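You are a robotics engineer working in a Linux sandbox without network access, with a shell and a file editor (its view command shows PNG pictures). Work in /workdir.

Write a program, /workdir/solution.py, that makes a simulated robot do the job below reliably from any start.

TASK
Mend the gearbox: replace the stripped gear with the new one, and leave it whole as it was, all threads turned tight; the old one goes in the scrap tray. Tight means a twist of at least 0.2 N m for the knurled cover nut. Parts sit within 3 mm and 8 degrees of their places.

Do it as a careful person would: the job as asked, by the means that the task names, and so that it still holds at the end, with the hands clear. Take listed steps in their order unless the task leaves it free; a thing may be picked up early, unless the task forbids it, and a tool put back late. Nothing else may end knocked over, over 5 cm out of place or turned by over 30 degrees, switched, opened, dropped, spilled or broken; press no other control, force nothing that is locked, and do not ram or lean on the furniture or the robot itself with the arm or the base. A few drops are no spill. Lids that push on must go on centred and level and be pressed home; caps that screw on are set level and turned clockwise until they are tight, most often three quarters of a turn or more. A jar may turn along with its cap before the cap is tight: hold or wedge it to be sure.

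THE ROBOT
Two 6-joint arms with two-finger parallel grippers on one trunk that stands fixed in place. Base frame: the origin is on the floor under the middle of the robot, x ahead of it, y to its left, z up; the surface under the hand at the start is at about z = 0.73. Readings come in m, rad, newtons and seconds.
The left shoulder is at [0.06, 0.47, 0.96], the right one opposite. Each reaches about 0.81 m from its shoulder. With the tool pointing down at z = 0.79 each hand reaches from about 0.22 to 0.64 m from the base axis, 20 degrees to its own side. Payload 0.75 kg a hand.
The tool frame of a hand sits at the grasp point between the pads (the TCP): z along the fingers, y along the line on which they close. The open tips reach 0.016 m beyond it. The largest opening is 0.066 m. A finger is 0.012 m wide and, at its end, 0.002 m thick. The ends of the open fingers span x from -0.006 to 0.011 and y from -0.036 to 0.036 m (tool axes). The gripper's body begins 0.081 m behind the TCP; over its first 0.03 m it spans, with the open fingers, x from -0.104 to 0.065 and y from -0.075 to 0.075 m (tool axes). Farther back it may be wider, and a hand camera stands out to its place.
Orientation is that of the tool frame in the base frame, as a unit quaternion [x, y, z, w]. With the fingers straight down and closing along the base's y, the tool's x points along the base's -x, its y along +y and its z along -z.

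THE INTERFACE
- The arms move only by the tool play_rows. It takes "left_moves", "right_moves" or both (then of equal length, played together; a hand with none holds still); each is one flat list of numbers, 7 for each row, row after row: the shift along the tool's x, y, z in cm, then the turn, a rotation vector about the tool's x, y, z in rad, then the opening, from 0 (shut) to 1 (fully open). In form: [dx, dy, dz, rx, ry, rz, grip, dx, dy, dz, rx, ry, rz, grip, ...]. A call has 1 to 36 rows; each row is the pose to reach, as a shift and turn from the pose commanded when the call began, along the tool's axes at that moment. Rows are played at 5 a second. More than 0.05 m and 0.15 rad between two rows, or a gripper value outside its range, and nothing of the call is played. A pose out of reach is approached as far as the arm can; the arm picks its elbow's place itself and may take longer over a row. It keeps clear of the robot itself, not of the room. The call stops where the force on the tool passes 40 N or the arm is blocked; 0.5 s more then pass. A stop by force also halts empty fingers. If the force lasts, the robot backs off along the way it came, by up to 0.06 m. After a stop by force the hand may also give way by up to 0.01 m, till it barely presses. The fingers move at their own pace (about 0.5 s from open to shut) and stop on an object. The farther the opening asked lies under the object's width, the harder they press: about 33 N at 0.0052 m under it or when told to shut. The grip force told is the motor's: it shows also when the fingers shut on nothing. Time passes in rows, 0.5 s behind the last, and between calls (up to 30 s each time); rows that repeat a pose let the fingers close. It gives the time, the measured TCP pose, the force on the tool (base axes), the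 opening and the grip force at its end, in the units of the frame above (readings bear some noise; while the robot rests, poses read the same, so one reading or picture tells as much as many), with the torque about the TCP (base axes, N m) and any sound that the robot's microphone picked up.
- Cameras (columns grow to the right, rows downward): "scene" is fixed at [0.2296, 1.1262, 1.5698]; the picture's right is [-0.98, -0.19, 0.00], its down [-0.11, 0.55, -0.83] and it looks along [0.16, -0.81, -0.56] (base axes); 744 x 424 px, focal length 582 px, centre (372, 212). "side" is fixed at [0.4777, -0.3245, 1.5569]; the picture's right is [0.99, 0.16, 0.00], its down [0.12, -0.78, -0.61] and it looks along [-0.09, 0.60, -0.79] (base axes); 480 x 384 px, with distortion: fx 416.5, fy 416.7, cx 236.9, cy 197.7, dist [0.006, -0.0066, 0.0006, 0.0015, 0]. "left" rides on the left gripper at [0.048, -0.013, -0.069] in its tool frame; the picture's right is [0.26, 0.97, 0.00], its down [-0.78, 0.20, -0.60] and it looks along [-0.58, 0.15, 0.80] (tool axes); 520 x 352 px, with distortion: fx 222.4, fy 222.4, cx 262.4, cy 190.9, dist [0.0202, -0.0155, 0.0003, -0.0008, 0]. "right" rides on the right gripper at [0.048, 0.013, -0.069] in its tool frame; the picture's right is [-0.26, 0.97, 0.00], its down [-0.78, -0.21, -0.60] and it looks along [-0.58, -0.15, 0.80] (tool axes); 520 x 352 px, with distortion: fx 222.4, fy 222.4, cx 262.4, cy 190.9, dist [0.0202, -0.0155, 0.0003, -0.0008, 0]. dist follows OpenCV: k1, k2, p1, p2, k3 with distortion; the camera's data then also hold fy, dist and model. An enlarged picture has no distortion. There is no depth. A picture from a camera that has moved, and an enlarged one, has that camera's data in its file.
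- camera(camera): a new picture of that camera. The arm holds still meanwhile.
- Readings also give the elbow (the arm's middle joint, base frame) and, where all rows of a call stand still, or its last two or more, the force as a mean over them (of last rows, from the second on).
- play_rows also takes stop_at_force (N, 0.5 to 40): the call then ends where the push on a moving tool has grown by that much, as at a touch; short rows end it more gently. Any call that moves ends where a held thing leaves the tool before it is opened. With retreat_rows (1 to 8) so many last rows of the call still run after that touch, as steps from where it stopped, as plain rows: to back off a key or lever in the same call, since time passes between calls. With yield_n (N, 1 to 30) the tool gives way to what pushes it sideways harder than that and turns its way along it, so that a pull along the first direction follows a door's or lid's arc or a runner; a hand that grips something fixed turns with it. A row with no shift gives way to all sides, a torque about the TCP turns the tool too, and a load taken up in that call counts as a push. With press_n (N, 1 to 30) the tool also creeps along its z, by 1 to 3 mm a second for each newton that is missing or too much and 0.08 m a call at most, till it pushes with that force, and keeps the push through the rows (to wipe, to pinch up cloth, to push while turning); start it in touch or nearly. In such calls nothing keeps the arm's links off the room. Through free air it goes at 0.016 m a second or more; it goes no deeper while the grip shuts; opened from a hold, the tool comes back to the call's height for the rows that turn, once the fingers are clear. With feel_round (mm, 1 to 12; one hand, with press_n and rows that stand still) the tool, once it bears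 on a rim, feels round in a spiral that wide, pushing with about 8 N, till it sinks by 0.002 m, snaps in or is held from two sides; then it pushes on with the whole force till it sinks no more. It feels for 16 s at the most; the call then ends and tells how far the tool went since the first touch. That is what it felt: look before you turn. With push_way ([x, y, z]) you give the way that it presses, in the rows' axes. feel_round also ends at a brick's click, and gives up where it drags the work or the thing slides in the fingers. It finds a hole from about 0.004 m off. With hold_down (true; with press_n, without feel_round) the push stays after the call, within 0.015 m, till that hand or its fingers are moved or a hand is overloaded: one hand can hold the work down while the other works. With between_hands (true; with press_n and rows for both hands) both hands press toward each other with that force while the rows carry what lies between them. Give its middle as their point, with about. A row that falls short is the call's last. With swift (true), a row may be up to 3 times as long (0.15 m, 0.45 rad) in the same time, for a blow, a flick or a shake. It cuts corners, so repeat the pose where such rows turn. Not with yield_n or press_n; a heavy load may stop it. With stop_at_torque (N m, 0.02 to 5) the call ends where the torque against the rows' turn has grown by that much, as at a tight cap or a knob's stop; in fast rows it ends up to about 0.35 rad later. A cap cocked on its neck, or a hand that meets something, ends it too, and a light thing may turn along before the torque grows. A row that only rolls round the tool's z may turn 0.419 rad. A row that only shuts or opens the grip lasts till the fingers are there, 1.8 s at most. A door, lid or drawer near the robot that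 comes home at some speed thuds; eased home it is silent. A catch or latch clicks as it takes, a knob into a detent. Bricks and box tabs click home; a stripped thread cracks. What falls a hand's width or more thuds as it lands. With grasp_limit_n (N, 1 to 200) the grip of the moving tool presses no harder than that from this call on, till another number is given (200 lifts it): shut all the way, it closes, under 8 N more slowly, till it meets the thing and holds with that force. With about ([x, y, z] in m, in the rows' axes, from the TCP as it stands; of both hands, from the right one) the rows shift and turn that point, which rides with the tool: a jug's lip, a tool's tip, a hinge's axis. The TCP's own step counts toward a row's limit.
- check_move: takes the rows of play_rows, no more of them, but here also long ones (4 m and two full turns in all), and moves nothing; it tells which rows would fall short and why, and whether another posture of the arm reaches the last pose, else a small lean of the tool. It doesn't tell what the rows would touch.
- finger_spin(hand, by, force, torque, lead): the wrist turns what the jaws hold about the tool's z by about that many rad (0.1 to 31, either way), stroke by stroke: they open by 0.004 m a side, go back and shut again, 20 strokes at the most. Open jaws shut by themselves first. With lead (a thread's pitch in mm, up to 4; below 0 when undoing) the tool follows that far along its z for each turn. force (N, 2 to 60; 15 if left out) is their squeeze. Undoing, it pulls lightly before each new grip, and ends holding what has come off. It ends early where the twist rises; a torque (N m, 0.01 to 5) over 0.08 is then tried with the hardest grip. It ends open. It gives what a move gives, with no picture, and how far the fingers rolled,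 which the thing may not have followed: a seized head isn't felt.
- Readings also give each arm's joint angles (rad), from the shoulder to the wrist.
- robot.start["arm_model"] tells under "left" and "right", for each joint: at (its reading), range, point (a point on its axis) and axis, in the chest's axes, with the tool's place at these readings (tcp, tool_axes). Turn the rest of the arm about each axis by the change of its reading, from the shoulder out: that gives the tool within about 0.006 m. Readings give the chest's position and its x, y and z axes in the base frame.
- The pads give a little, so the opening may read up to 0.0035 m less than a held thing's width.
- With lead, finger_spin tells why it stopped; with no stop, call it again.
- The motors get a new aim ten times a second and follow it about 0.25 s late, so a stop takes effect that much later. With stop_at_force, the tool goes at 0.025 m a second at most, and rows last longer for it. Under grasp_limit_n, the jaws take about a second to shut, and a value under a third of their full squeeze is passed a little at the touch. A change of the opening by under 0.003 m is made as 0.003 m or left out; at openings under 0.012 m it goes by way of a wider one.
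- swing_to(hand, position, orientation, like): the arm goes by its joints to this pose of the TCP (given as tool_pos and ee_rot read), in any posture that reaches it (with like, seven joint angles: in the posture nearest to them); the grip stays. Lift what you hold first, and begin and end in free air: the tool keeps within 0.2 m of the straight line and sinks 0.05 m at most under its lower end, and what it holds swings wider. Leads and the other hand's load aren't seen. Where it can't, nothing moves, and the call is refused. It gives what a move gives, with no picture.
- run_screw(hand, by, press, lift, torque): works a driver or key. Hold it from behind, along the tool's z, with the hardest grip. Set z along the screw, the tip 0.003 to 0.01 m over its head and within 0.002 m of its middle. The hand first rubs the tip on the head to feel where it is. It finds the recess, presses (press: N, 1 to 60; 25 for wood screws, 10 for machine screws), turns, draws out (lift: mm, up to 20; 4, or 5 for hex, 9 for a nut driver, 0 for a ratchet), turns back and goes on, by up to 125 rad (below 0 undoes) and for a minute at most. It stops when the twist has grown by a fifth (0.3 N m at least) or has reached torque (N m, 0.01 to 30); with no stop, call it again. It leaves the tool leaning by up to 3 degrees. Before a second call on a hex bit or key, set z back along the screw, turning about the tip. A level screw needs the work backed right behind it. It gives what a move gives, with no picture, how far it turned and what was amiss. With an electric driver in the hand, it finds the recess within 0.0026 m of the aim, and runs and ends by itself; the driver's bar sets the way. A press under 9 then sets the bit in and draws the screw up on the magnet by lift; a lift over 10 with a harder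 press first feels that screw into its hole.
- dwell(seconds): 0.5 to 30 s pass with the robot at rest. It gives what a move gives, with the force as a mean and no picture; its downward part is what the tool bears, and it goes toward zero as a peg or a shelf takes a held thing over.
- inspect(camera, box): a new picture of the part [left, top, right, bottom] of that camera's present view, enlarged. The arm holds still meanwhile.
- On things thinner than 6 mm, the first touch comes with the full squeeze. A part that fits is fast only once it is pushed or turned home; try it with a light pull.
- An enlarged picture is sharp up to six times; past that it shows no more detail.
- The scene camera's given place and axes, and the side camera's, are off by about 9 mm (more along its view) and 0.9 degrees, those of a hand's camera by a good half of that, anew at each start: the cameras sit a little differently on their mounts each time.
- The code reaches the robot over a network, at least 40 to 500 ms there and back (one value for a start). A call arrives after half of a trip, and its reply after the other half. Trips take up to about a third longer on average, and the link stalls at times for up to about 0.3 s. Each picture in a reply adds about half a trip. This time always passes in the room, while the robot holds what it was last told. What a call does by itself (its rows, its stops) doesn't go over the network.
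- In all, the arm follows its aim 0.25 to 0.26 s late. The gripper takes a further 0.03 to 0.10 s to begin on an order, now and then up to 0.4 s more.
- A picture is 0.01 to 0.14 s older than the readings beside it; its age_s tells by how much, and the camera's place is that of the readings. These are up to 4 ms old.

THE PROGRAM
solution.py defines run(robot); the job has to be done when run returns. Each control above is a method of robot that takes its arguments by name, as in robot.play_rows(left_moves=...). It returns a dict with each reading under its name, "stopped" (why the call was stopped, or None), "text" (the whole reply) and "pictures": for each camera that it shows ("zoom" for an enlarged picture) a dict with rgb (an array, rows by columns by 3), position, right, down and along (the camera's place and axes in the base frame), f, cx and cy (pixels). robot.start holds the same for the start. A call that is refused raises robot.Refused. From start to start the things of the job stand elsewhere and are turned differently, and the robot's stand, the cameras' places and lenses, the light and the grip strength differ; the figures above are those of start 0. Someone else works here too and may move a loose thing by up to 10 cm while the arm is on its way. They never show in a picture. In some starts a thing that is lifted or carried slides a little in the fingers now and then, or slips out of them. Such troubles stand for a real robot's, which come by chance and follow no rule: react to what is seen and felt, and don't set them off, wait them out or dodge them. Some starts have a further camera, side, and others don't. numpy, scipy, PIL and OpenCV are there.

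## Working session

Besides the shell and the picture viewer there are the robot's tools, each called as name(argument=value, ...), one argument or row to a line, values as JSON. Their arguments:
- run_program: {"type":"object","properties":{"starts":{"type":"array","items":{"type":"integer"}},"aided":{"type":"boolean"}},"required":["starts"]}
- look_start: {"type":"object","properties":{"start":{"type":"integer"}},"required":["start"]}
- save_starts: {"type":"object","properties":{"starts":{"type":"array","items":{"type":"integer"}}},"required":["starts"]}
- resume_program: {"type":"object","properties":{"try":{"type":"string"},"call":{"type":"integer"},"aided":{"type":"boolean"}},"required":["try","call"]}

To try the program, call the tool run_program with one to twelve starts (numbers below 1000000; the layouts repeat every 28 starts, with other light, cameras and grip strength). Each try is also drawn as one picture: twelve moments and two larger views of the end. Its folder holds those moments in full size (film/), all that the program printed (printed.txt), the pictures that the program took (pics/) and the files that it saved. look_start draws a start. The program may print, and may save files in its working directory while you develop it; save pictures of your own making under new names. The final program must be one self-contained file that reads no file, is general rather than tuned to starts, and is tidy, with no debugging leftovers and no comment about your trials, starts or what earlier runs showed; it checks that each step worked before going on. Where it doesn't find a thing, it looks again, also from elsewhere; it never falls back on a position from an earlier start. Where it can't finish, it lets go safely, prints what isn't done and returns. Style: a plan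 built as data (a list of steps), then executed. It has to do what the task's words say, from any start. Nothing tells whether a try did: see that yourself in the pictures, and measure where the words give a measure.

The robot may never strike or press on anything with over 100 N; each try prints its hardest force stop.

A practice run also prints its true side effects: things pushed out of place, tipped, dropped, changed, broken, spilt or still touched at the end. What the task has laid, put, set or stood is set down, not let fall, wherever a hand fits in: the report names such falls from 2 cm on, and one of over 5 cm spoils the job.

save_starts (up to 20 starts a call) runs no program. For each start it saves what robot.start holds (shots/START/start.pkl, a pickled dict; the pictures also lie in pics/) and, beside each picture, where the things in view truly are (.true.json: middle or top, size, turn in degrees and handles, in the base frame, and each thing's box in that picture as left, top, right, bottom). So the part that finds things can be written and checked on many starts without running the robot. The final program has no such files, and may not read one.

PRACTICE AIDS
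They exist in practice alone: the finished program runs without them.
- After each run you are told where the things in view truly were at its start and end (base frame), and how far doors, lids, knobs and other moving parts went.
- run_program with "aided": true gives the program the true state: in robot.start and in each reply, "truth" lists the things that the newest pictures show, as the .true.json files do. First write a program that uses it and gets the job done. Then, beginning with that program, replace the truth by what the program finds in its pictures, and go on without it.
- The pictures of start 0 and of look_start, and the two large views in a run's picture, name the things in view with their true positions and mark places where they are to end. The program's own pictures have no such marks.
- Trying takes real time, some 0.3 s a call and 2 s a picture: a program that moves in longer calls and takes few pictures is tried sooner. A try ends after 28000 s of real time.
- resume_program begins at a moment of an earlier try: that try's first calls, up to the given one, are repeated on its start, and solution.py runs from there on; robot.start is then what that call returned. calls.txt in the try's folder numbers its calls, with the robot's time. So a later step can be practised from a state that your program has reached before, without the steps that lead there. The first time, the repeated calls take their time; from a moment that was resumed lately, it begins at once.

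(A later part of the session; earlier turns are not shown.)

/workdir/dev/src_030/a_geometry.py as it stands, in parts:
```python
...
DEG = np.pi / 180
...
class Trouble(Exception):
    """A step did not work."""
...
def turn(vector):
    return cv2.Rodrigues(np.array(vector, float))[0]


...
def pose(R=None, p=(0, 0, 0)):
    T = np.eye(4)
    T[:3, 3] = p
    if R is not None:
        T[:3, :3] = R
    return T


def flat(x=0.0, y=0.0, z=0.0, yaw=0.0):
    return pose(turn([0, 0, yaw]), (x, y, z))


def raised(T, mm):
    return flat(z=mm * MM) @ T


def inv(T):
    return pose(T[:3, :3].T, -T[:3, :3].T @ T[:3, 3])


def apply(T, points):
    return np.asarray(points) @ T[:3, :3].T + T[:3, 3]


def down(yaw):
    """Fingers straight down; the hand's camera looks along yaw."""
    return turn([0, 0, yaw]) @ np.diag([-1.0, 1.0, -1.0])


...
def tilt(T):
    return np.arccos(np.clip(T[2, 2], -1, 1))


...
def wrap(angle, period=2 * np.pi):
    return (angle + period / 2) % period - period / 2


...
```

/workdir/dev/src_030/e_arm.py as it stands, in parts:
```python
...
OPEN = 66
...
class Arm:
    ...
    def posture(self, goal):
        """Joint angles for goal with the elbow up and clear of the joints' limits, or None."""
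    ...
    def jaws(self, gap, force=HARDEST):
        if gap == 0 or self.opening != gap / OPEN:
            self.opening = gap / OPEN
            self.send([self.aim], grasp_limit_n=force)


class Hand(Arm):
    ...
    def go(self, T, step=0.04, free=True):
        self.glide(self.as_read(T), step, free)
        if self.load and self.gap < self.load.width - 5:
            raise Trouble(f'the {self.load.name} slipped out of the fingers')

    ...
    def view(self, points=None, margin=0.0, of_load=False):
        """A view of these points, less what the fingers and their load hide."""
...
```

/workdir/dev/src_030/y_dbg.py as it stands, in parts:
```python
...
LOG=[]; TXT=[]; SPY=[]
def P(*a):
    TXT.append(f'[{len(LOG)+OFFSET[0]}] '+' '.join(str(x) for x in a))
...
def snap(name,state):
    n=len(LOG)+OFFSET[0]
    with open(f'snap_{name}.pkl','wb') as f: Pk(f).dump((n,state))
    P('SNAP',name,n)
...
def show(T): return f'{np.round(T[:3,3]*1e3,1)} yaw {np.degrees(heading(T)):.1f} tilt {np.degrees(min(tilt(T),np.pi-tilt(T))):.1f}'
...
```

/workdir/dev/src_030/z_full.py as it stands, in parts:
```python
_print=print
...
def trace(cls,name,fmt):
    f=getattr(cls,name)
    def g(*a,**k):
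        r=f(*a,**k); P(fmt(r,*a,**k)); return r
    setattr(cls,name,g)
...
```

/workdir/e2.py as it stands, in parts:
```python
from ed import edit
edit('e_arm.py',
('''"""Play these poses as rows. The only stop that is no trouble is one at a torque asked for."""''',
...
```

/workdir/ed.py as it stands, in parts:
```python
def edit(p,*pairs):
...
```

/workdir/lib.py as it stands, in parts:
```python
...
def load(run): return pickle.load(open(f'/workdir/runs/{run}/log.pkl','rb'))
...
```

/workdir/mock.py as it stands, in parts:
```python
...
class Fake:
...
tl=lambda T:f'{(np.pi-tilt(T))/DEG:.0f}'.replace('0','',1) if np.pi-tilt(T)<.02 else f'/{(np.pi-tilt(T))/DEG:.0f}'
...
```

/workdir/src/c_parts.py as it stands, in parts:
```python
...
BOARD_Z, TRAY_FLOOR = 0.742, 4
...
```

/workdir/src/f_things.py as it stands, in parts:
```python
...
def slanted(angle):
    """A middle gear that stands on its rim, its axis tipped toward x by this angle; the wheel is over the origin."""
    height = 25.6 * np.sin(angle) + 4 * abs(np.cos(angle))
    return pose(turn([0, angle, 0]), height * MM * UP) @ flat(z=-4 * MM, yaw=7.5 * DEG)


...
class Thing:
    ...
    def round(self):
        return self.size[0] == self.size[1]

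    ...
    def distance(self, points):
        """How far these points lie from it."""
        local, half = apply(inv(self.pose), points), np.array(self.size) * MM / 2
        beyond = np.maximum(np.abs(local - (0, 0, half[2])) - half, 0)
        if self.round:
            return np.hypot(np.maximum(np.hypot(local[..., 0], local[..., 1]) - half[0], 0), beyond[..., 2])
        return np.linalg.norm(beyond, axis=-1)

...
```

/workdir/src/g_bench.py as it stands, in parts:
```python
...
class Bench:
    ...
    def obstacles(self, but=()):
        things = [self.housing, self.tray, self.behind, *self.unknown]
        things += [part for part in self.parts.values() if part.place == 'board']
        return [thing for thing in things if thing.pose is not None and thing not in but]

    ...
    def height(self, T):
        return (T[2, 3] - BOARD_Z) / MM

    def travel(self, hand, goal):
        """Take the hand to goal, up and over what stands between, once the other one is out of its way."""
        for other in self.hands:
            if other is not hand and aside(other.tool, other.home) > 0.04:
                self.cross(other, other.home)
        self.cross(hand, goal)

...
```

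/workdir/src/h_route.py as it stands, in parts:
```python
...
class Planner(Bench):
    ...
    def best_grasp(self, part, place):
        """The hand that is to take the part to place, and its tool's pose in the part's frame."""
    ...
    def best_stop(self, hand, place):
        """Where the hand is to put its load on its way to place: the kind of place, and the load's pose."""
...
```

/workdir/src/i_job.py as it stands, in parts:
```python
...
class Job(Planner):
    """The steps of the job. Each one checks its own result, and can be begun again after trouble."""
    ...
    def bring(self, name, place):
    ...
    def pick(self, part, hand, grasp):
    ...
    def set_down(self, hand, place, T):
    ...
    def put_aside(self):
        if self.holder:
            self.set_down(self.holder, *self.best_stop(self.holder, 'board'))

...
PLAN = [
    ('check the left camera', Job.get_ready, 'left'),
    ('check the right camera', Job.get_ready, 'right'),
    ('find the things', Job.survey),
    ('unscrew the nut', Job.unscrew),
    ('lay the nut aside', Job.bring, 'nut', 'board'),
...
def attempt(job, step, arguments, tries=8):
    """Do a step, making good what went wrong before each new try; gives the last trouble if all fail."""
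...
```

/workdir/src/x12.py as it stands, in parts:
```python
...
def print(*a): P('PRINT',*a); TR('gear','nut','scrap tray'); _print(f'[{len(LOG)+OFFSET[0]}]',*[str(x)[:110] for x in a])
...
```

```bash
cd /workdir && cat src/a_geometry.py src/b_shape.py src/c_parts.py src/y_dbg.py src/z_full.py; cat mock.py | head -120
```

```text
from dataclasses import dataclass
from functools import lru_cache

import cv2
import numpy as np
from scipy.optimize import least_squares
from scipy.spatial.transform import Rotation

MM = 1e-3
DEG = np.pi / 180
UP = np.array([0.0, 0.0, 1.0])


class Trouble(Exception):
    """A step did not work."""


# ---------------------------------------------------------------- poses (4 x 4 matrices)

def turn(vector):
    return cv2.Rodrigues(np.array(vector, float))[0]


def turn_vector(R):
    return Rotation.from_matrix(R).as_rotvec()


def pose(R=None, p=(0, 0, 0)):
    T = np.eye(4)
    T[:3, 3] = p
    if R is not None:
        T[:3, :3] = R
    return T


def flat(x=0.0, y=0.0, z=0.0, yaw=0.0):
    return pose(turn([0, 0, yaw]), (x, y, z))


def raised(T, mm):
    return flat(z=mm * MM) @ T


def inv(T):
    return pose(T[:3, :3].T, -T[:3, :3].T @ T[:3, 3])


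def apply(T, points):
    return np.asarray(points) @ T[:3, :3].T + T[:3, 3]


def down(yaw):
    """Fingers straight down; the hand's camera looks along yaw."""
    return turn([0, 0, yaw]) @ np.diag([-1.0, 1.0, -1.0])


def heading(T):
    return np.arctan2(T[1, 0], T[0, 0])


def tilt(T):
    return np.arccos(np.clip(T[2, 2], -1, 1))


def levelled(T):
    return flat(*T[:3, 3], heading(T))


def wrap(angle, period=2 * np.pi):
    return (angle + period / 2) % period - period / 2


def apart(A, B):
    """Distance and angle between two poses."""
    return np.linalg.norm(A[:3, 3] - B[:3, 3]), np.linalg.norm(turn_vector(A[:3, :3].T @ B[:3, :3]))


def aside(A, B):
    return np.linalg.norm(A[:2, 3] - B[:2, 3])


# ---------------------------------------------------------------- edge models (built in mm, kept in m)

def circle(radius, centre=(0, 0), count=None):
    angles = np.linspace(0, 2 * np.pi, count or int(np.clip(radius * 6, 16, 48)), endpoint=False)
    return radius * np.c_[np.cos(angles), np.sin(angles)] + centre


def rectangle(a, b, centre=(0, 0), corner=0):
    outline = []
    for k, (i, j) in enumerate(((1, 1), (-1, 1), (-1, -1), (1, -1))):
        angles = (k + np.linspace(0, 1, 5 if corner else 1)) * np.pi / 2
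        outline.append(corner * np.c_[np.cos(angles), np.sin(angles)] + (i * (a - corner), j * (b - corner)))
    return np.vstack(outline) + centre


def toothed(count, flank, phase=0.0):
    """A gear's outline; flank lists (radius, half width) from a tooth's root to its tip."""
    radii, widths = np.array(flank, float).T
    angles = np.r_[-widths / radii, (widths / radii)[::-1]]
    angles = (angles + phase + np.arange(count)[:, None] * 2 * np.pi / count).ravel()
    return np.tile(np.r_[radii, radii[::-1]], count)[:, None] * np.c_[np.cos(angles), np.sin(angles)]


class Shape:
    """Sample points on a thing's edges, and upright solids that can hide them."""

    def __init__(self, period=2 * np.pi):
        self.period = period
        self.edges = np.zeros((0, 10))
        self.posts = np.zeros((0, 4))
        self.solids = []

    @property
    def points(self):
        return self.edges[:, :3]

    @property
    def middle(self):
        return (self.points.min(0) + self.points.max(0)) / 2

    def line(self, a, b, facing=(0, 0, 0), step=1.5, weight=1.0):
        a, b = np.array(a, float), np.array(b, float)
        length = np.linalg.norm(b - a)
        count = max(1, round(length / step))
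        points = a + (np.arange(count)[:, None] + 0.5) / count * (b - a)
        rest = [*(b - a) / length, *facing, weight * min(1, length / count)]
        self.edges = np.vstack([self.edges, np.c_[points * MM, np.tile(rest, (count, 1))]])

    def rim(self, outline, z, one_sided=False, **options):
        for a, b in zip(outline, np.roll(outline, -1, 0)):
            dx, dy = (b - a) / np.linalg.norm(b - a)
            self.line([*a, z], [*b, z], (dy, -dx, 0) if one_sided else (0, 0, 0), **options)

    def solid(self, outline, foot, top):
        low = outline.min(0) - 1
        mask = np.zeros(np.ceil((outline.max(0) + 1 - low) * 5).astype(int)[::-1], np.uint8)
        cv2.fillPoly(mask, [np.round((outline - low) * 80).astype(np.int32)], 1, shift=4)
        self.solids.append((cv2.erode(mask, np.ones((5, 5), np.uint8)) > 0, low * MM, foot * MM, top * MM))

    def prism(self, outline, foot, top, **options):
        self.rim(outline, top, **options)
        self.rim(outline, foot, one_sided=True, **options)
        self.solid(outline, foot, top)

    def post(self, radius, foot, top, centre=(0, 0)):
        """The two sides of an upright cylinder, wherever it is seen from."""
        heights = np.arange(foot + 0.7, top - 0.5, 1.2)
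        self.posts = np.vstack([self.posts, [np.array([*centre, z, radius]) * MM for z in heights]])

    def samples(self, eye):
        centres, radii = self.posts[:, :3], self.posts[:, 3:]
        towards = eye[:2] - centres[:, :2]
        bearing = np.arctan2(towards[:, 1], towards[:, 0])
        spread = np.arccos(np.minimum(radii[:, 0] / np.linalg.norm(towards, axis=1), 1))
        sides = [centres + radii * np.c_[np.cos(a), np.sin(a), 0 * a] for a in (bearing - spread, bearing + spread)]
        sides = np.c_[np.vstack(sides), np.tile([0, 0, 1, 0, 0, 0, 1], (2 * len(radii), 1))]
        return np.vstack([self.edges, sides])

    def hides(self, points, eye):
        hidden, rays = np.zeros(len(points), bool), eye - points
        rise = np.where(np.abs(rays[:, 2]) < 1e-6, 1e-6, rays[:, 2])
        for mask, low, foot, top in self.solids:
            a, b = (foot + 2e-4 - points[:, 2]) / rise, (top - 2e-4 - points[:, 2]) / rise
            enter, leave = np.maximum(np.minimum(a, b), 0.002), np.minimum(np.maximum(a, b), 1)
            k = np.nonzero((leave > enter) & ~hidden)[0]
            along = enter[k, None] + (leave - enter)[k, None] * np.linspace(0, 1, 9)
            cells = np.round((points[k, None, :2] + along[..., None] * rays[k, None, :2] - low) * 5000).astype(int)
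            cells = np.clip(cells, 0, np.array(mask.shape[::-1]) - 1)
            hidden[k] = mask[cells[..., 1], cells[..., 0]].any(1)
        return hidden


# ---------------------------------------------------------------- the parts (mm, from each one's foot)

BOARD_Z, TRAY_FLOOR = 0.742, 4
SHAFT_X, SIDE_TIP, MIDDLE_TIP = 36.15, 70.4, 82.4
DECK, TEETH_TOP, NUT_HOME, PITCH = 36, 45, 72, 1.0
PAD = np.array([2.5, 0, 11]) * MM
WHEEL_FLANK = [(21.62, 1.57), (23, 1.6), (24.3, 1.24), (25.82, 0.44)]
PINION_FLANK = [(9.6, 1.55), (11, 1.56), (12.3, 1.21), (13.74, 0.42)]
FINGER_HULLS = [
    [(8.1, 0, 16.5), (-1.7, 0, 16.1), (8.1, 1.6, 16.5), (-1.7, 1.6, 16.1),
     (19, 6, -40), (19, 27, -40), (-25, 6.5, -50), (-25, 30, -50)],
    [(19, 5.5, -40), (19, 30, -40), (25, 7, -46), (25, 33, -46), (29, 7, -52), (29, 35, -52),
     (29, 7.5, -59), (29, 37, -59), (22, 8, -62), (22, 37, -62), (-20, 7, -52), (-20, 33, -52)]]


def finger_shape(gap):
    shape = Shape()
    for side in (-1, 1):
        for a, b, weight in (((8.1, 0.06, 16.45), (-1.7, -0.06, 16.1), 2),
                             ((8.1, 0.06, 16.45), (8.1, 1.63, 16.45), 2),
                             ((-1.7, -0.06, 16.1), (-17.8, 4.43, -28.63), 2),
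                             ((8.1, 1.63, 16.45), (15.9, 18.9, -22.31), 2),
                             ((8.1, 0.06, 16.45), (14.3, 3.55, -15.85), 0.6),
                             ((1.9, 1.85, -1.4), (-8.4, 4.73, -30.3), 1),
                             ((1.9, 1.85, -1.4), (6.03, 4.16, -23.08), 1)):
            ends = (np.array([a, b]) + (0, gap / 2, 0)) * (1, side, 1)
            shape.line(*ends, step=0.7, weight=weight)
    return shape


def hub(shape, foot, top, centre=(0, 0)):
    shape.rim(circle(7.05, centre), top)
    shape.post(7.05, foot, top, centre)
    shape.solid(circle(7.05, centre), foot, top)


@lru_cache(None)
def housing_shape(mounted):
    """The housing, with those parts on it that are named in mounted."""
    shape = Shape()
    shape.rim(rectangle(76, 35), 36)
    for side in (-1, 1):
        wall = rectangle(4.6, 19.85, (side * 69.6, 0))
        shape.prism(wall, 36, 63.6)
        for corner in wall:
            shape.line([*corner, 37], [*corner, 63])
    hub(shape, 46, 63.1, (-SHAFT_X, 0))
    shape.solid(circle(13.7, (-SHAFT_X, 0)), 37, 45)
    for name, x, wheel in (('middle', 0, 37), ('output', SHAFT_X, 46.5)):
        if name in mounted:
            shape.solid(circle(25, (x, 0)), wheel, wheel + 8)
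            hub(shape, 56, 63, (x, 0))
        else:
            shape.rim(circle(6, (x, 0)), 37)
            shape.post(3, 38, 64, (x, 0))
    if 'cover' in mounted:
        shape.rim(rectangle(74.1, 19, corner=5), 72)
        shape.rim(rectangle(74.1, 19, corner=5), 64, one_sided=True)
        for side in (-1, 1):
            shape.rim(circle(3.6, (side * SHAFT_X, 0)), 72)
    else:
        for x, top in ((-SHAFT_X, SIDE_TIP), (0, MIDDLE_TIP), (SHAFT_X, SIDE_TIP)):
            shape.rim(circle(1.92, (x, 0)), top)
            shape.post(3, 64, top - 1.5, (x, 0))
            shape.solid(circle(3, (x, 0)), 36, top - 1.2)
    if 'nut' in mounted:
        shape.solid(circle(13), 77, 92)
    return shape


@lru_cache(None)
def nut_shape():
    shape = Shape(15 * DEG)
    shape.prism(circle(1, count=48) * np.tile([13, 12.3], 24)[:, None], 5, 15, step=0.85)
    shape.rim(circle(3.35), 15)
    return shape


@lru_cache(None)
def motor_pinion_shape():
    shape = Shape(30 * DEG)
    shape.prism(toothed(12, PINION_FLANK), 0, 8)
    hub(shape, 8, 26)
    shape.solid(circle(3), 26, 33)
    return shape


@lru_cache(None)
def cover_shape():
    """Its ends count most: they alone tell one of its holes from the next."""
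    shape = Shape(np.pi)
    for z, weight in ((8, 1), (0, 0.5)):
        shape.rim(rectangle(74.1, 19, corner=5), z, weight=weight / 2)
        for x in (-SHAFT_X, 0, SHAFT_X):
            shape.rim(circle(3.6, (x, 0)), z, weight=weight * 1.4)
    shape.edges[np.abs(shape.points[:, 0]) > 70 * MM, 9] *= 3
    return shape


@lru_cache(None)
def tray_shape():
    """Only its silhouette: the rim on the far side and the foot on the near side."""
    shape = Shape(np.pi)
    shape.rim(rectangle(42, 54.5, corner=8)[::-1], 21, one_sided=True)
    shape.rim(rectangle(40, 52.5, corner=8), 0.5, one_sided=True)
    return shape


@lru_cache(None)
def middle_gear_shape():
    shape = Shape(30 * DEG)
    shape.prism(toothed(24, WHEEL_FLANK), 0, 8)
    shape.prism(toothed(12, PINION_FLANK, 7.5 * DEG), 8, 18)
    hub(shape, 18, 26)
    for z in (0, 26):
        shape.rim(circle(3.15), z)
    return shape


@lru_cache(None)
def output_gear_shape():
    shape = Shape(15 * DEG)
    shape.prism(toothed(24, WHEEL_FLANK), 9.6, 17.45)
    hub(shape, 17.5, 26)
    shape.rim(circle(3.15), 26)
    return shape


import pickle, time, os
np.set_printoptions(precision=4,suppress=True,linewidth=200)
LOG=[]; TXT=[]; SPY=[]
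def P(*a):
    TXT.append(f'[{len(LOG)+OFFSET[0]}] '+' '.join(str(x) for x in a))
OFFSET=[0]
def draw(view,shape,T,sc=1.5):
    im=cv2.resize(view.rgb[:,:,::-1],None,fx=sc,fy=sc,interpolation=cv2.INTER_CUBIC)
    if shape is not None:
        for u in (view.shown(shape,T)[1]+.5)*sc-.5:
            cv2.circle(im,tuple(np.round(u*16).astype(int)),13,(0,255,0),-1,cv2.LINE_AA,4)
    return im
def DBG(tag,hand,view,shape,T,q):
    n=len(LOG)+OFFSET[0]
    cv2.imwrite(f'fit_{n:03d}_{tag.split()[0]}.jpg',draw(view,shape,T))
    LOG[-1][3].setdefault('fits',[]).append(dict(tag=tag,q=q,T=T,eye=view.eye,tool=hand.tool,gap=hand.gap,side=hand.side,read=hand.read,blocked=cv2.imencode('.png',view.blocked)[1]))
    P('  fit',tag,f'q={q:.2f}',show(T))
class Spy:
    def __init__(s,robot): s.r=robot; s.start=robot.start; s.Refused=robot.Refused; s.truth={t['name']:t for t in robot.start.get('truth') or []}
    def __getattr__(s,name):
        if name.startswith('__'): raise AttributeError(name)
        def call(**kw):
            o=getattr(s.r,name)(**kw)
            for t in o.get('truth') or []: s.truth[t['name']]=t
            LOG.append((name,kw,o,{})); s.last=o
            extra={k:v for k,v in o.items() if not k.startswith(('left_','right_','chest','text','pictures','truth','left joints allow','right joints allow')) and k!='t' and v is not None and 'of its own' not in k}
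            if extra: P('!!',extra)
            return o
        return call
def finish(robot):
    out=[]
    for name,kw,o,x in LOG:
        o=dict(o)
        if o.get('pictures'):
            o['pictures']={k:{**p,'rgb':cv2.imencode('.png',p['rgb'])[1]} for k,p in o['pictures'].items()}
        out.append((name,kw,o,x))
    pickle.dump(dict(start=robot.start,log=out,offset=OFFSET[0]),open('log.pkl','wb'))
    open('log.txt','w').write('\n'.join(TXT)+'\n')
class Pk(pickle.Pickler):
    def persistent_id(s,o):
        if isinstance(o,Spy): return 'robot'
        if isinstance(o,type) and globals().get(o.__name__) is o and o.__module__==Trouble.__module__: return 'class:'+o.__name__
class Upk(pickle.Unpickler):
    def persistent_load(s,i): return SPY[0] if i=='robot' else globals()[i[6:]]
def snap(name,state):
    n=len(LOG)+OFFSET[0]
    with open(f'snap_{name}.pkl','wb') as f: Pk(f).dump((n,state))
    P('SNAP',name,n)
def unsnap(path):
    n,state=Upk(open(path,'rb')).load(); OFFSET[0]=n
    return state
def run(robot):
    spy=Spy(robot); SPY.append(spy)
    try: work(spy)
    except Exception:
        import traceback; P(traceback.format_exc()); print(traceback.format_exc()[-600:])
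    finally: finish(robot)
def tp(t): return flat(t['centre'][0],t['centre'][1],t['foot_top_z'][0],np.radians(t['yaw']))
def show(T): return f'{np.round(T[:3,3]*1e3,1)} yaw {np.degrees(heading(T)):.1f} tilt {np.degrees(min(tilt(T),np.pi-tilt(T))):.1f}'
def TR(*names):
    for n,t in SPY[0].truth.items():
        if any(k in n for k in names): P('   truth',n,t.get('centre'),t.get('yaw'),t.get('tilt'),t.get('foot_top_z'))
_print=print
def print(*a): P('PRINT',*a); TR('gear','nut','scrap tray'); _print(f'[{len(LOG)+OFFSET[0]}]',*[str(x)[:110] for x in a])
def STEP(job,k,what):
    P('==== step',k,what,'t',getattr(SPY[0],'last',{}).get('t') if LOG else 0); snap(str(k),(job,k)); TR('housing')
def trace(cls,name,fmt):
    f=getattr(cls,name)
    def g(*a,**k):
        r=f(*a,**k); P(fmt(r,*a,**k)); return r
    setattr(cls,name,g)
def lean(h): return f'lean {np.round(turn_vector(h.lean)/DEG,1)} rise {h.rise*1e3:.1f}'
def gripstr(G): return f'{np.round(G[:3,3]*1e3,1)} tiltxy {np.round(np.degrees(np.arcsin(G[:2,2])),1)}'
trace(Hand,'carry',lambda r,h,T,*a,**k:f' carry z {(T[2,3]-BOARD_Z)*1e3:.1f} err {np.round((h.load.pose-T)[:3,3]*1e3,1)} tilt {tilt(h.load.pose)/DEG:.1f} gap {h.gap:.1f}')
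trace(Hand,'check_load',lambda r,h:f' grip {gripstr(h.load.grip)}')
trace(Hand,'look',lambda r,h,*a,**k:f'   {h.side} {lean(h)}')
trace(Hand,'true_up',lambda r,h,*a:f' flange {show(h.flange)}')
trace(Job,'close_on',lambda r,j,h,p,f:f' closed {h.gap:.1f} at {gripstr(inv(h.tool)@p.pose)}')
trace(Job,'best_grasp',lambda r,j,p,pl:f'GRASP {p.name} {r[0].side} {show(p.pose@r[1])}')
trace(Job,'best_stop',lambda r,j,h,pl:f'STOP {r[0]} {show(r[1])}')
trace(Hand,'twist',lambda r,h,c,s,a,*x,**k:f' twist {a} tz {r[h.side+"_ft_torque"][2]} bear {x[1:]} push {h.push} roll {h.q[5]:.2f} gap {h.gap:.1f}')
trace(Hand,'circle',lambda r,h,T,rad:f' CIRCLE {rad} z {(h.load.pose[2,3]-BOARD_Z)*1e3:.1f} err {np.round((h.tool-T)[:3,3]*1e3,1)}')
trace(Hand,'settle',lambda r,h,T,**k:f' settled {np.round((h.tool-T)[:3,3]*1e3,1)}')
trace(Job,'is_off',lambda r,j,h:f' off {r}')
def work(robot):
    if os.path.exists('/workdir/resume.txt') and robot.start['t']>0:
        job,k=unsnap(open('/workdir/resume.txt').read().strip()); execute(job,k)
    else: execute(Job(robot))
import json,pickle,glob,time,sys
src=''.join(open(f).read() for f in sorted(glob.glob('/workdir/src/[a-i]_*.py')))
exec(src)
SAG_PER_REACH*=0; PLAY_PER_REACH*=0
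def DBG(*a): pass
def P(*a): pass
def show(*a): pass
def STEP(*a): pass
class Fake:
    class Refused(Exception): pass
    def __init__(s,n):
        s.start=pickle.load(open(f'shots/{n}/start.pkl','rb')); s.arm={k:Arm(s,k) for k in('left','right')}
        s.cmd={k:a.read for k,a in s.arm.items()}; s.q={k:a.q for k,a in s.arm.items()}; s.gap={k:66 for k in s.arm}; s.held={k:None for k in s.arm}
        tr={}
        for f in glob.glob(f'shots/{n}/pics/*.true.json'):
            for t in json.load(open(f))['things']: tr[t['name']]=t
        tp=lambda t:flat(*t['centre'][:2],BOARD_Z,np.radians(t['yaw']))
        H=s.H=tp(tr['gearbox housing'])
        s.T={'housing':H,'new gear':tp(tr['new gear']),'scrap tray':tp(tr['scrap tray']) if 'scrap tray' in tr else flat(.36,-.08,BOARD_Z),'board':tp(tr['grey project board']) if 'grey project board' in tr else flat(.37,.17,BOARD_Z,-1.57),
          'nut':H@flat(z=.072),'cover':H@flat(z=.064),'output gear':H@flat(.03615,0,.037),'stripped gear':H@flat(z=.037),'motor pinion':H@flat(-.03615,0,.037)}
        s.parts={p.name:p for p in gearbox_parts()}; s.calls=0; s.t=0; s.free=False; s.pics=0
    def play_rows(s,left_moves=None,right_moves=None,**o):
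        k='left' if left_moves else 'right'; rows=np.reshape(left_moves or right_moves,(-1,7)); A=s.arm[k]; s.calls+=1; s.t+=len(rows)*.2+.8
        prev=base=s.cmd[k]; stopped=None; tz=0
        for r in rows:
            T=base@pose(turn(r[3:6]),r[:3]/100); d,a=apart(prev,T); v=turn_vector((inv(prev)@T)[:3,:3])
            if d>.05 or a>(0.419 if np.hypot(*v[:2])<.01 else .15): raise s.Refused(f'row {d} {a}')
            q=A.solve(T,s.q[k]); assert q is not None and (q>A.limits[:,0]).all() and (q<A.limits[:,1]).all(),('IK',k,q,T[:3,3])
            s.q[k]=q; prev=T
            if s.held[k] and s.held[k][0]=='nut' and not s.free:
                s.T['nut']=raised(s.T['nut'],-v[2]/2/np.pi); h=(s.T['nut'][2,3]-BOARD_Z)/MM
                if h>78: s.T['nut']=raised(s.T['nut'],78-h)
                if h<72:
                    s.T['nut']=raised(s.T['nut'],72-h); tz=.35
                    if 'stop_at_torque' in o: stopped='torque'; break
        s.cmd[k]=T; real=T
        if s.held[k]:
            n,g=s.held[k]; p=s.parts[n]; W=T@g
            if n=='nut' and not s.free:
                if s.T['nut'][2,3]>BOARD_Z+.0779 and W[2,3]>s.T['nut'][2,3]+.002: s.free=True
                else: real=flat(z=s.T['nut'][2,3]-W[2,3])@T
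            if n!='nut' or s.free:
                floor=BOARD_Z+MM*(p.seat if aside(W,s.H)<.045 else 4 if aside(W,s.T['scrap tray'])<.03 else 0)
                real=flat(z=max(0,floor-W[2,3]))@T; s.T[n]=real@g
        if rows[-1,6]>0:
            s.gap[k]=rows[-1,6]*66
            if s.held[k] and s.held[k][0]=='nut' and aside(s.T['nut'],s.H)<.004: s.free=False
            s.held[k]=None
        elif not s.held[k]:
            s.gap[k]=0
            for n,p in s.parts.items():
                if np.linalg.norm(apply(s.T[n],UP*p.hold*MM)-apply(T,PAD))<.006: s.held[k]=(n,inv(T)@s.T[n]); s.gap[k]=p.width-1
        q=A.solve(real,s.q[k]); Q=np.insert(q*A.mirror,2,0)
        return {'stopped':stopped,k+'_joint angles':Q,k+'_tool_pos':real[:3,3],k+'_grip_width':s.gap[k]*MM,k+'_ft_torque':[0,0,tz],k+'_force':[0,0,0]}
def sight(h,thing,guesses,reach,*a,**k):
    F.pics+=1; T=F.T[thing.name]
    return T if min(apart(T,g)[0] for g in guesses)<reach+.006 else None
def view(h,*a,**k): F.pics+=1; return type('V',(),dict(shows=lambda s,p:np.ones(3),project=lambda s,p:p,block=lambda s,p:0))()
Hand.sight=sight; Hand.view=view; Hand.calibrate=lambda h:None
Thing.spot=lambda t,views,c,r,height=0,under=0:[(F.T[t.name],.9)]
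PLAN[:]=[p for p in PLAN if p[1] is not Job.tell_ends_apart]
pk=Job.pick; sd=Job.set_down; mt=Job.mount
tl=lambda T:f'{(np.pi-tilt(T))/DEG:.0f}'.replace('0','',1) if np.pi-tilt(T)<.02 else f'/{(np.pi-tilt(T))/DEG:.0f}'
def pick(s,p,h,g): OUT.append(f'| {h.side[0].upper()}{tl(p.pose@g)} {p.name[:3]}'); pk(s,p,h,g)
def set_down(s,h,pl,T): OUT.append(f'>{"tray" if pl=="tray" else "(%.2f,%.2f)"%tuple(T[:2,3])}'); sd(s,h,pl,T)
def mount(s,h,T): OUT.append('>S'); mt(s,h,T)
Job.pick,Job.set_down,Job.mount=pick,set_down,mount
for n in map(int,sys.argv[1:]):
    F=Fake(n); OUT=[]; t0=time.time(); job=Job(F)
    for h in job.hands: h.sag*=0; h.play*=0; h.aim=h.read
    try: execute(job)
    except AssertionError as e: print(e,[h.q for h in job.hands])
    print(n,F.calls,F.pics,round(F.t),f'{time.time()-t0:.0f}s',' '.join(OUT))
```

```bash
cd /workdir && cat > t41.py <<'E'
import sys
argv=sys.argv[1:]; sys.argv=sys.argv[:1]
exec(open('/workdir/mock.py').read())
rng=np.random.default_rng(1)
for n in map(int,argv):
    F=Fake(n); OUT=[]; job=Job(F)
    for h in job.hands: h.sag*=0; h.play*=0; h.aim=h.read
    for k,(what,step,*a) in enumerate(PLAN):
        if what=='fit the new gear': break
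        step(job,*a)
    part=job.parts['new gear']; H=job.housing.pose; res=[]
    for k in range(6):
        side=rng.choice([-1,1]); ang=UPTURNED if k%3 else LEANING
        at=H@flat(rng.uniform(-.05,.05),side*rng.uniform(.066,.09))
        if min(t.distance(at[:3,3]) for t in job.obstacles([part]))<.027: continue
        part.pose=flat(*at[:3,3],rng.uniform(-3.14,3.14))@slanted(ang); part.askew=True; part.place='board'
        s=f'{ang/DEG:.0f}:'
        for it in range(3):
            t0=time.time()
            try: hand,g=job.best_grasp(part,'seat')
            except Trouble as e: s+=' NOGRASP'; break
            T0=part.pose@g; ok=all(hand.posture(raised(T0,z)) is not None for z in (0,48))
            hand.load=part; part.grip=inv(g); part.place='hand'
            try: st,T=job.best_stop(hand,'seat')
            except Trouble as e: s+=' NOSTOP'; hand.load=None; break
            T1=T@g; ok2=all(hand.posture(raised(T1,z)) is not None for z in (0,20,100))
            hand.load=None; part.place='board'; part.pose=T
            s+=f' {hand.side[0]}{tl(T0)}{"" if ok else "!!"}>{tl(T1)}{"" if ok2 else "!!"}({T[0,3]:.2f},{T[1,3]:.2f}) t{tilt(T)/DEG:.0f} {time.time()-t0:.0f}s'
            if tilt(T)<90*DEG: break
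        res.append(s)
    print(n,*res,sep='\n   ')
E
timeout 560 python3 t41.py 0 3 13 7
```

```text
0
   54: l>(0.36,0.08) t54 0s
   136: l/28>/28(0.32,-0.08) t136 0s r/36>/46(0.32,-0.08) t54 0s
   136: l>(0.33,0.05) t136 0s l/28>/54(0.35,0.07) t54 0s
   54: l>(0.36,0.08) t54 0s
   136: l>(0.33,0.05) t136 0s l/28>/54(0.35,0.07) t54 0s
   136: l/10>/10(0.33,0.05) t136 0s l/28>/54(0.35,0.07) t54 0s
3
   54: l>(0.35,0.15) t54 0s
   136: r/36>/46(0.44,-0.08) t54 0s
   136: r/36>/46(0.46,-0.12) t54 0s
   54: r/28>/28(0.44,-0.08) t54 0s
   136: l/10>/10(0.38,0.22) t136 0s l/28>/54!!(0.59,0.01) t54 0s
   136: l>(0.36,0.19) t136 0s l/36>/46!!(0.45,-0.09) t54 0s
13
   54: l/28>/28(0.37,-0.05) t54 0s
   136: r/36>/46(0.37,-0.05) t54 0s
   136: r/36>/46(0.37,-0.05) t54 0s
   54: r/28>/28(0.37,-0.04) t54 0s
   136: l/10>/10(0.34,0.31) t136 0s l/28>/54(0.36,-0.04) t54 0s
   136: r/36!!>/36(0.35,-0.07) t136 0s r/28>/54(0.37,-0.05) t54 0s
7
   54: l/20>/20(0.56,0.21) t54 0s
   136: l/10>/10(0.39,0.41) t136 0s l/28>/54(0.37,-0.06) t54 0s
   136: l>(0.39,0.41) t136 0s l/28>/54(0.37,-0.06) t54 0s
   54: l/20>/20(0.56,0.22) t54 0s
   136: l/10>/10(0.39,0.41) t136 0s l/28>/54(0.37,-0.06) t54 0s
   136: l>(0.39,0.41) t136 0s l/28>/54(0.37,-0.06) t54 0s
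```

```bash
cd /workdir && sed -i 's|ok2=all(hand.posture(raised(T1,z)) is not None for z in (0,20,100))|ok2=all(hand.posture(raised(T1,z)) is not None for z in (0,20,100)); why(hand,T1,ok2); why(hand,T0,ok)|' t41.py && sed -i 's|^rng=|def why(h,T,ok):\n    if ok: return\n    for z in (0,20,100):\n        G=raised(T,z); L=h.limits.copy(); h.limits=L*3+[-3,3]; q=h.posture(G); h.limits=L\n        print("   why",z,None if q is None else np.round(q,2),np.round(np.ravel(h.slack(G[None])),3))\nrng=|' t41.py && timeout 560 python3 t41.py 0 3 13 | grep -B1 -A1 why; python3 - <<'E'
import pickle,numpy as np
s=pickle.load(open('/workdir/shots/0/start.pkl','rb'))
print(np.array(s['arm_model']['left']['range']))
E
```

```text
   136: l/10>/10(0.33,0.05) t136 0s l/28>/54(0.35,0.07) t54 0s
   why 0 [ 0.86  1.15  0.89 -1.13  0.59  1.49] [0.036 0.672 0.417]
   why 20 [ 0.86  1.11  0.91 -1.1   0.6   1.45] [0.038 0.672 0.442]
   why 100 [ 0.86  0.96  0.92 -0.94  0.67  1.26] [0.039 0.672 0.577]
   why 0 [ 1.13  1.21  0.7  -0.84  0.89  1.37] [0.019 0.935 0.798]
   why 20 [ 1.13  1.16  0.72 -0.83  0.91  1.35] [0.02  0.935 0.824]
   why 100 [ 1.13  1.04  0.69 -0.75  1.01  1.22] [0.019 0.935 0.972]
3
--
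   136: l>(0.36,0.19) t136 0s l/36>/46!!(0.45,-0.09) t54 0s
   why 0 [-0.8   1.16  0.73 -0.11  0.64  0.18] [0.021 0.111 0.639]
   why 20 [-0.8   1.12  0.73 -0.11  0.67  0.17] [0.022 0.111 0.67 ]
   why 100 [-0.8   1.01  0.67 -0.09  0.84  0.15] [0.017 0.111 0.837]
13
[[-3.05433  3.05433]
 [-1.81514  1.22173]
 [ 0.       0.     ]
 [ 0.03491  3.10669]
 [-3.05433  3.05433]
 [-1.8326   2.19911]
 [-3.05433  3.05433]]
```

```bash
cd /workdir && cat > t42.py <<'E'
import sys
sys.argv=sys.argv[:1]
exec(open('/workdir/mock.py').read())
F=Fake(0); job=Job(F); h=job.hands[0]; h.limits=h.limits*3+[-3,3]
print(h.length,h.stretch,h.pivots)
for x in (.3,.45,.55,.58,.6,.62,.66):
  for a in (0,.3,.6,.9):
    for z in (.77,.88):
        G=pose(turn([0,-a,0])@down(0),(x+h.length*np.sin(a),.47,z)); q=h.posture(G)
        if q is None: continue
        w=G[:3,3]-h.length*G[:3,2]-h.pivots[1]; sp=np.linalg.norm(w)
        if q[1]>.9: print(x,a,z,np.round([q[1],np.arccos(w[2]/sp)-np.arccos(sp/h.stretch),h.stretch-sp],3))
E
python3 t42.py
```

```text
0.19971602339321698 0.6058548785552609 [[0.0601 0.47   0.9119]
 [0.0601 0.47   0.96  ]
 [0.002  0.4827 1.26  ]
 [0.1971 0.44   1.2701]
 [0.2947 0.4186 1.2751]
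 [0.2934 0.419  1.1704]]
0.6 0.3 0.77 [0.908 1.098 0.066]
0.6 0.6 0.77 [0.958 1.149 0.065]
0.62 0 0.77 [0.97  1.162 0.046]
0.62 0.3 0.77 [0.986 1.177 0.046]
0.62 0.6 0.77 [1.034 1.226 0.045]
0.62 0.9 0.88 [0.916 1.108 0.044]
0.66 0 0.77 [1.222 1.415 0.006]
0.66 0.3 0.77 [1.235 1.429 0.006]
0.66 0.6 0.77 [1.285 1.479 0.005]
0.66 0.9 0.77 [1.398 1.592 0.002]
0.66 0.9 0.88 [1.184 1.378 0.004]
```

```bash
cd /workdir && cat ed.py && python3 - <<'E'
from ed import edit
edit('e_arm',"""        forearms = np.arccos(wrists[:, 2] / spans) + np.arccos(np.minimum(spans / self.stretch, 1))
        bends = np.pi - forearms - np.arcsin((tools[:, :2, 2] * outward).sum(1))
        return self.stretch - spans, wrap(rolls), bends
""","""        slopes, kinks = np.arccos(wrists[:, 2] / spans), np.arccos(np.minimum(spans / self.stretch, 1))
        bends = np.pi - slopes - kinks - np.arcsin((tools[:, :2, 2] * outward).sum(1))
        too_low = slopes - kinks > self.limits[1, 1] + 0.08
        return self.stretch - spans - 0.1 * too_low, wrap(rolls), bends
""")
E
```

```text
def edit(p,*pairs):
    p='/workdir/src/'+p; s=open(p).read()
    for a,b in pairs:
        if isinstance(a,tuple):
            i=s.index(a[0]); j=s.index(a[1],i) if a[1] else len(s); s=s[:i]+b+s[j:]
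        else:
            assert s.count(a)==1,(p,a,s.count(a)); s=s.replace(a,b)
    open(p,'w').write(s)Traceback (most recent call last):
  File "<stdin>", line 2, in <module>
  File "/workdir/ed.py", line 2, in edit
    p='/workdir/src/'+p; s=open(p).read()
                           ~~~~^^^
FileNotFoundError: [Errno 2] No such file or directory: '/workdir/src/e_arm'
```

```bash
cd /workdir && python3 - <<'E'
from ed import edit
edit('e_arm.py',("""        forearms = np.arccos(wrists[:, 2] / spans) + np.arccos(np.minimum(spans / self.stretch, 1))
        bends = np.pi - forearms - np.arcsin((tools[:, :2, 2] * outward).sum(1))
        return self.stretch - spans, wrap(rolls), bends
""","""        slopes, kinks = np.arccos(wrists[:, 2] / spans), np.arccos(np.minimum(spans / self.stretch, 1))
        bends = np.pi - slopes - kinks - np.arcsin((tools[:, :2, 2] * outward).sum(1))
        too_low = slopes - kinks > self.limits[1, 1] + 0.09
        return self.stretch - spans - 0.1 * too_low, wrap(rolls), bends
"""))
E
timeout 280 python3 t41.py 3 13 5 9 | grep -c '!!'; python3 mock.py $(seq 0 27) > /tmp/new.txt 2>&1; git -C . status 2>/dev/null | head -1; cut -c1-220 /tmp/new.txt | head -60
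```

```text
0
The gearbox is mended.
0 314 112 803 4s >(0.43,0.43) | L cov >(0.54,0.26) | L out >(0.51,0.41) | L/10 str >tray | L new >S | L out >S | L cov >S | L nut >S
The gearbox is mended.
1 311 112 806 4s >(0.42,0.35) | L cov >(0.34,0.35) | L out >(0.43,0.09) | L/10 str >tray | L new >S | L out >S | L cov >S | L nut >S
The gearbox is mended.
2 334 117 847 4s >(0.40,0.37) | L cov >(0.32,0.34) | L out >(0.31,0.02) | L str >(0.39,-0.01) | R str >tray | L new >S | L out >S | L cov >S | L nut >S
The gearbox is mended.
3 319 112 836 4s >(0.30,0.19) | L cov >(0.31,0.04) | L out >(0.31,0.26) | R/28 str >tray | R/28 new >S | L out >S | L cov >S | L nut >S
The gearbox is mended.
4 334 117 855 4s >(0.41,0.40) | L cov >(0.47,0.30) | L out >(0.33,0.38) | L str >(0.30,-0.00) | R str >tray | L new >S | L out >S | L cov >S | L nut >S
The gearbox is mended.
5 334 117 845 4s >(0.37,0.35) | L cov >(0.43,0.18) | L out >(0.31,0.31) | L/10 str >tray | R new >(0.30,-0.01) | L new >S | L out >S | L cov >S | L nut >S
The gearbox is mended.
6 337 117 892 5s >(0.42,0.33) | L cov >(0.36,0.25) | L out >(0.34,0.35) | L str >(0.30,0.05) | R str >tray | L new >S | L out >S | L cov >S | L nut >S
The gearbox is mended.
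7 335 117 855 4s >(0.49,0.36) | L cov >(0.45,0.30) | L out >(0.57,0.33) | L str >(0.37,-0.02) | R str >tray | L/20 new >S | L out >S | L cov >S | L nut >S
The gearbox is mended.
8 312 112 795 4s >(0.40,0.26) | L cov >(0.37,0.18) | R out >(0.30,-0.16) | R str >tray | R new >S | R out >S | L cov >S | L nut >S
The gearbox is mended.
9 336 117 877 5s >(0.44,0.30) | L cov >(0.52,0.26) | L out >(0.36,0.32) | L str >(0.32,0.02) | R str >tray | L/10 new >S | L out >S | L cov >S | L nut >S
The gearbox is mended.
10 336 117 865 4s >(0.40,0.35) | L cov >(0.33,0.25) | L out >(0.30,0.33) | L str >(0.30,0.05) | R str >tray | L new >S | L out >S | L cov >S | L nut >S
The gearbox is mended.
11 335 117 871 4s >(0.35,0.36) | L cov >(0.29,0.26) | L out >(0.41,0.32) | L str >(0.30,-0.04) | R str >tray | L new >S | L out >S | L cov >S | L nut >S
The gearbox is mended.
12 315 112 803 4s >(0.41,0.43) | L cov >(0.47,0.25) | L out >(0.41,0.09) | L/20 str >tray | L new >S | L out >S | L cov >S | L nut >S
The gearbox is mended.
13 358 122 911 5s >(0.42,0.33) | L cov >(0.40,0.23) | L out >(0.50,0.33) | L str >(0.35,-0.02) | R str >tray | R/10 new >(0.35,-0.02) | L new >S | L out >S | L cov >S | L nut >S
The gearbox is mended.
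14 337 117 869 4s >(0.42,0.33) | L cov >(0.38,0.27) | L out >(0.36,0.37) | L str >(0.30,-0.03) | R str >tray | L new >S | L out >S | L cov >S | L nut >S
The gearbox is mended.
15 334 117 870 5s >(0.33,0.16) | L cov >(0.39,0.12) | L out >(0.46,0.45) | L str >(0.34,0.00) | R str >tray | L new >S | L out >S | L cov >S | L nut >S
The gearbox is mended.
16 310 112 799 4s >(0.30,-0.25) | R cov >(0.51,-0.11) | R out >(0.36,-0.19) | R str >tray | R new >S | R out >S | R cov >S | R nut >S
The gearbox is mended.
17 333 117 868 4s >(0.41,0.31) | L cov >(0.34,0.20) | L out >(0.29,0.30) | L str >(0.29,0.02) | R str >tray | L/10 new >S | L out >S | L cov >S | L nut >S
The gearbox is mended.
18 308 112 773 4s >(0.30,0.15) | L cov >(0.37,0.42) | L out >(0.31,0.33) | L str >tray | L new >S | L out >S | L cov >S | L nut >S
The gearbox is mended.
19 315 112 811 4s >(0.35,0.41) | L cov >(0.31,0.05) | L out >(0.30,0.35) | L/20 str >tray | L new >S | L out >S | L cov >S | L nut >S
The gearbox is mended.
20 334 117 849 4s >(0.41,0.28) | L cov >(0.49,0.20) | L out >(0.31,0.24) | L str >(0.31,-0.06) | R str >tray | L/10 new >S | L out >S | L cov >S | L nut >S
The gearbox is mended.
21 336 117 851 4s >(0.46,0.27) | L cov >(0.34,0.29) | L out >(0.29,-0.01) | L str >(0.35,0.01) | R str >tray | L/10 new >S | L out >S | L cov >S | L nut >S
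The gearbox is mended.
22 312 112 789 4s >(0.36,0.38) | L cov >(0.30,0.01) | L out >(0.29,0.33) | L/20 str >tray | L new >S | L out >S | L cov >S | L nut >S
The gearbox is mended.
23 334 117 862 4s >(0.36,0.37) | L cov >(0.31,0.01) | L out >(0.43,0.34) | L str >(0.37,0.05) | R/10 str >tray | L/10 new >S | L out >S | L cov >S | L nut >S
The gearbox is mended.
24 318 112 832 4s >(0.38,0.28) | L cov >(0.31,0.18) | L out >(0.45,0.24) | R/20 str >tray | L/10 new >S | L out >S | L cov >S | L nut >S
The gearbox is mended.
25 335 117 847 4s >(0.38,0.33) | L cov >(0.42,0.05) | L out >(0.29,0.30) | L str >(0.34,0.03) | R str >tray | L new >S | L out >S | L cov >S | L nut >S
The gearbox is mended.
26 313 112 808 4s >(0.47,0.23) | L cov >(0.47,0.15) | R out >(0.43,-0.24) | R/28 str >tray | R new >S | R out >S | L cov >S | L nut >S
The gearbox is mended.
27 359 122 934 5s >(0.48,0.26) | L cov >(0.36,0.22) | L out >(0.52,0.20) | L str >(0.34,-0.04) | R str >tray | R new >(0.34,-0.04) | L new >S | L out >S | L cov >S | L nut >S
```

```bash
cd /workdir && python3 - <<'E'
z=open('src/z_full.py').read()
open('src/x13.py','w').write(z+'''
trace(Job,'find_tumbled',lambda r,j,p:f'TUMBLED {r} {p.place} {show(p.pose)} true tilt {tilt(p.pose)/DEG:.0f} | {SPY[0].truth["new gear"]["centre"]} {SPY[0].truth["new gear"]["tilt"]}')
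def drops(job):
    rng=np.random.default_rng(len(LOG)); part=job.parts['new gear']; n=0
    for k in range(5):
        state={}
        def drop(job):
            if state: return job.bring('new gear','board') if part.askew or part.place=='hand' else None
            if part.place!='hand': job.pick(part,*job.best_grasp(part,'seat'))
            hand=job.holder
            stop,T=job.best_stop(hand,'seat')
            if stop!='seat':
                job.set_down(hand,stop,T); raise Trouble('relay')
            line=[flat(*(part.pose[:2,3]-T[:2,3])*s)@T for s in np.linspace(0,1,200)]
            line=[L for L in line if .0<job.housing.distance(L[:3,3])<.012]
            if not line: line=[job.housing.pose@flat(0,.04*rng.choice([-1,1]))@inv(job.housing.pose)@T]
            L=line[rng.integers(len(line))]
            job.travel(hand,raised(L,100-job.height(L))@inv(part.grip))
            at=part.pose; hand.load=None; hand.jaws(OPEN); part.place=None; state['at']=at
            hand.go(raised(hand.tool,20)); hand.view()
            t=SPY[0].truth['new gear']; c=np.array(t['centre']); H=job.housing.pose
            _print(f'[{len(LOG)}] DROP to',np.round(apply(inv(H),c)*1e3),'tilt',t['tilt']); P('DROP',c,t['tilt']); state['tilt']=t['tilt']
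            if t['tilt']<4 and abs(t['foot_top_z'][0]-.742)<.003:
                part.pose=flat(*c[:2],BOARD_Z,np.radians(t['yaw'])); part.place='board'; return
            snap(f'drop{k}',(job,9))
            raise Trouble('dropped on purpose')
        def both(job):
            drop(job)
            if state['tilt']>4 or part.place!='board': job.bring('new gear','seat'); job.pick(part,*job.best_grasp(part,'board')); job.put_aside()
        def both(job):
            if not state: drop(job)
            else: job.bring('new gear','seat'); state['ok']=1
        bad=attempt(job,both,())
        if state.get('ok') or bad:
            t=SPY[0].truth['new gear']; _print(f'[{len(LOG)}] RESULT',bad,np.round(apply(inv(job.housing.pose),np.array(t['centre']))*1e3),t['tilt']); n+=1
        if bad or n==2: return
        if part.place=='seat': attempt(job,Job.bring,('new gear','board'))
PLAN[9:]=[('drops',drops)]
''')
E
./mk.sh x13.py && python3 smoke.py; cat smoke.py | head -20; ls resume.txt
```

```text
smoke ok
# replays the replies of an old run into solution.py (module not importable, as on the robot) to catch crashes early
import pickle,sys,os,cv2,numpy as np
d=pickle.load(open('/workdir/runs/020_start28/log.pkl','rb'))
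class Done(BaseException): pass
class R:
    class Refused(Exception): pass
    start=d['start']; k=0
    def __getattr__(s,name):
        def call(**kw):
            if R.k>=4: raise Done
            n,_,o,_=d['log'][R.k]; R.k+=1; o=dict(o)
            if o.get('pictures'): o['pictures']={k:{**p,'rgb':cv2.imdecode(p['rgb'],1)} for k,p in o['pictures'].items()}
            return o
        return call
os.makedirs('/tmp/smoke',exist_ok=True); os.chdir('/tmp/smoke')
import types; m=types.ModuleType('sol'); sys.modules['sol']=m; exec(compile(open('/workdir/solution.py').read(),'solution.py','exec'),m.__dict__); del sys.modules['sol']
try: m.run(R())
except Done: print('smoke ok')ls: cannot access 'resume.txt': No such file or directory
```

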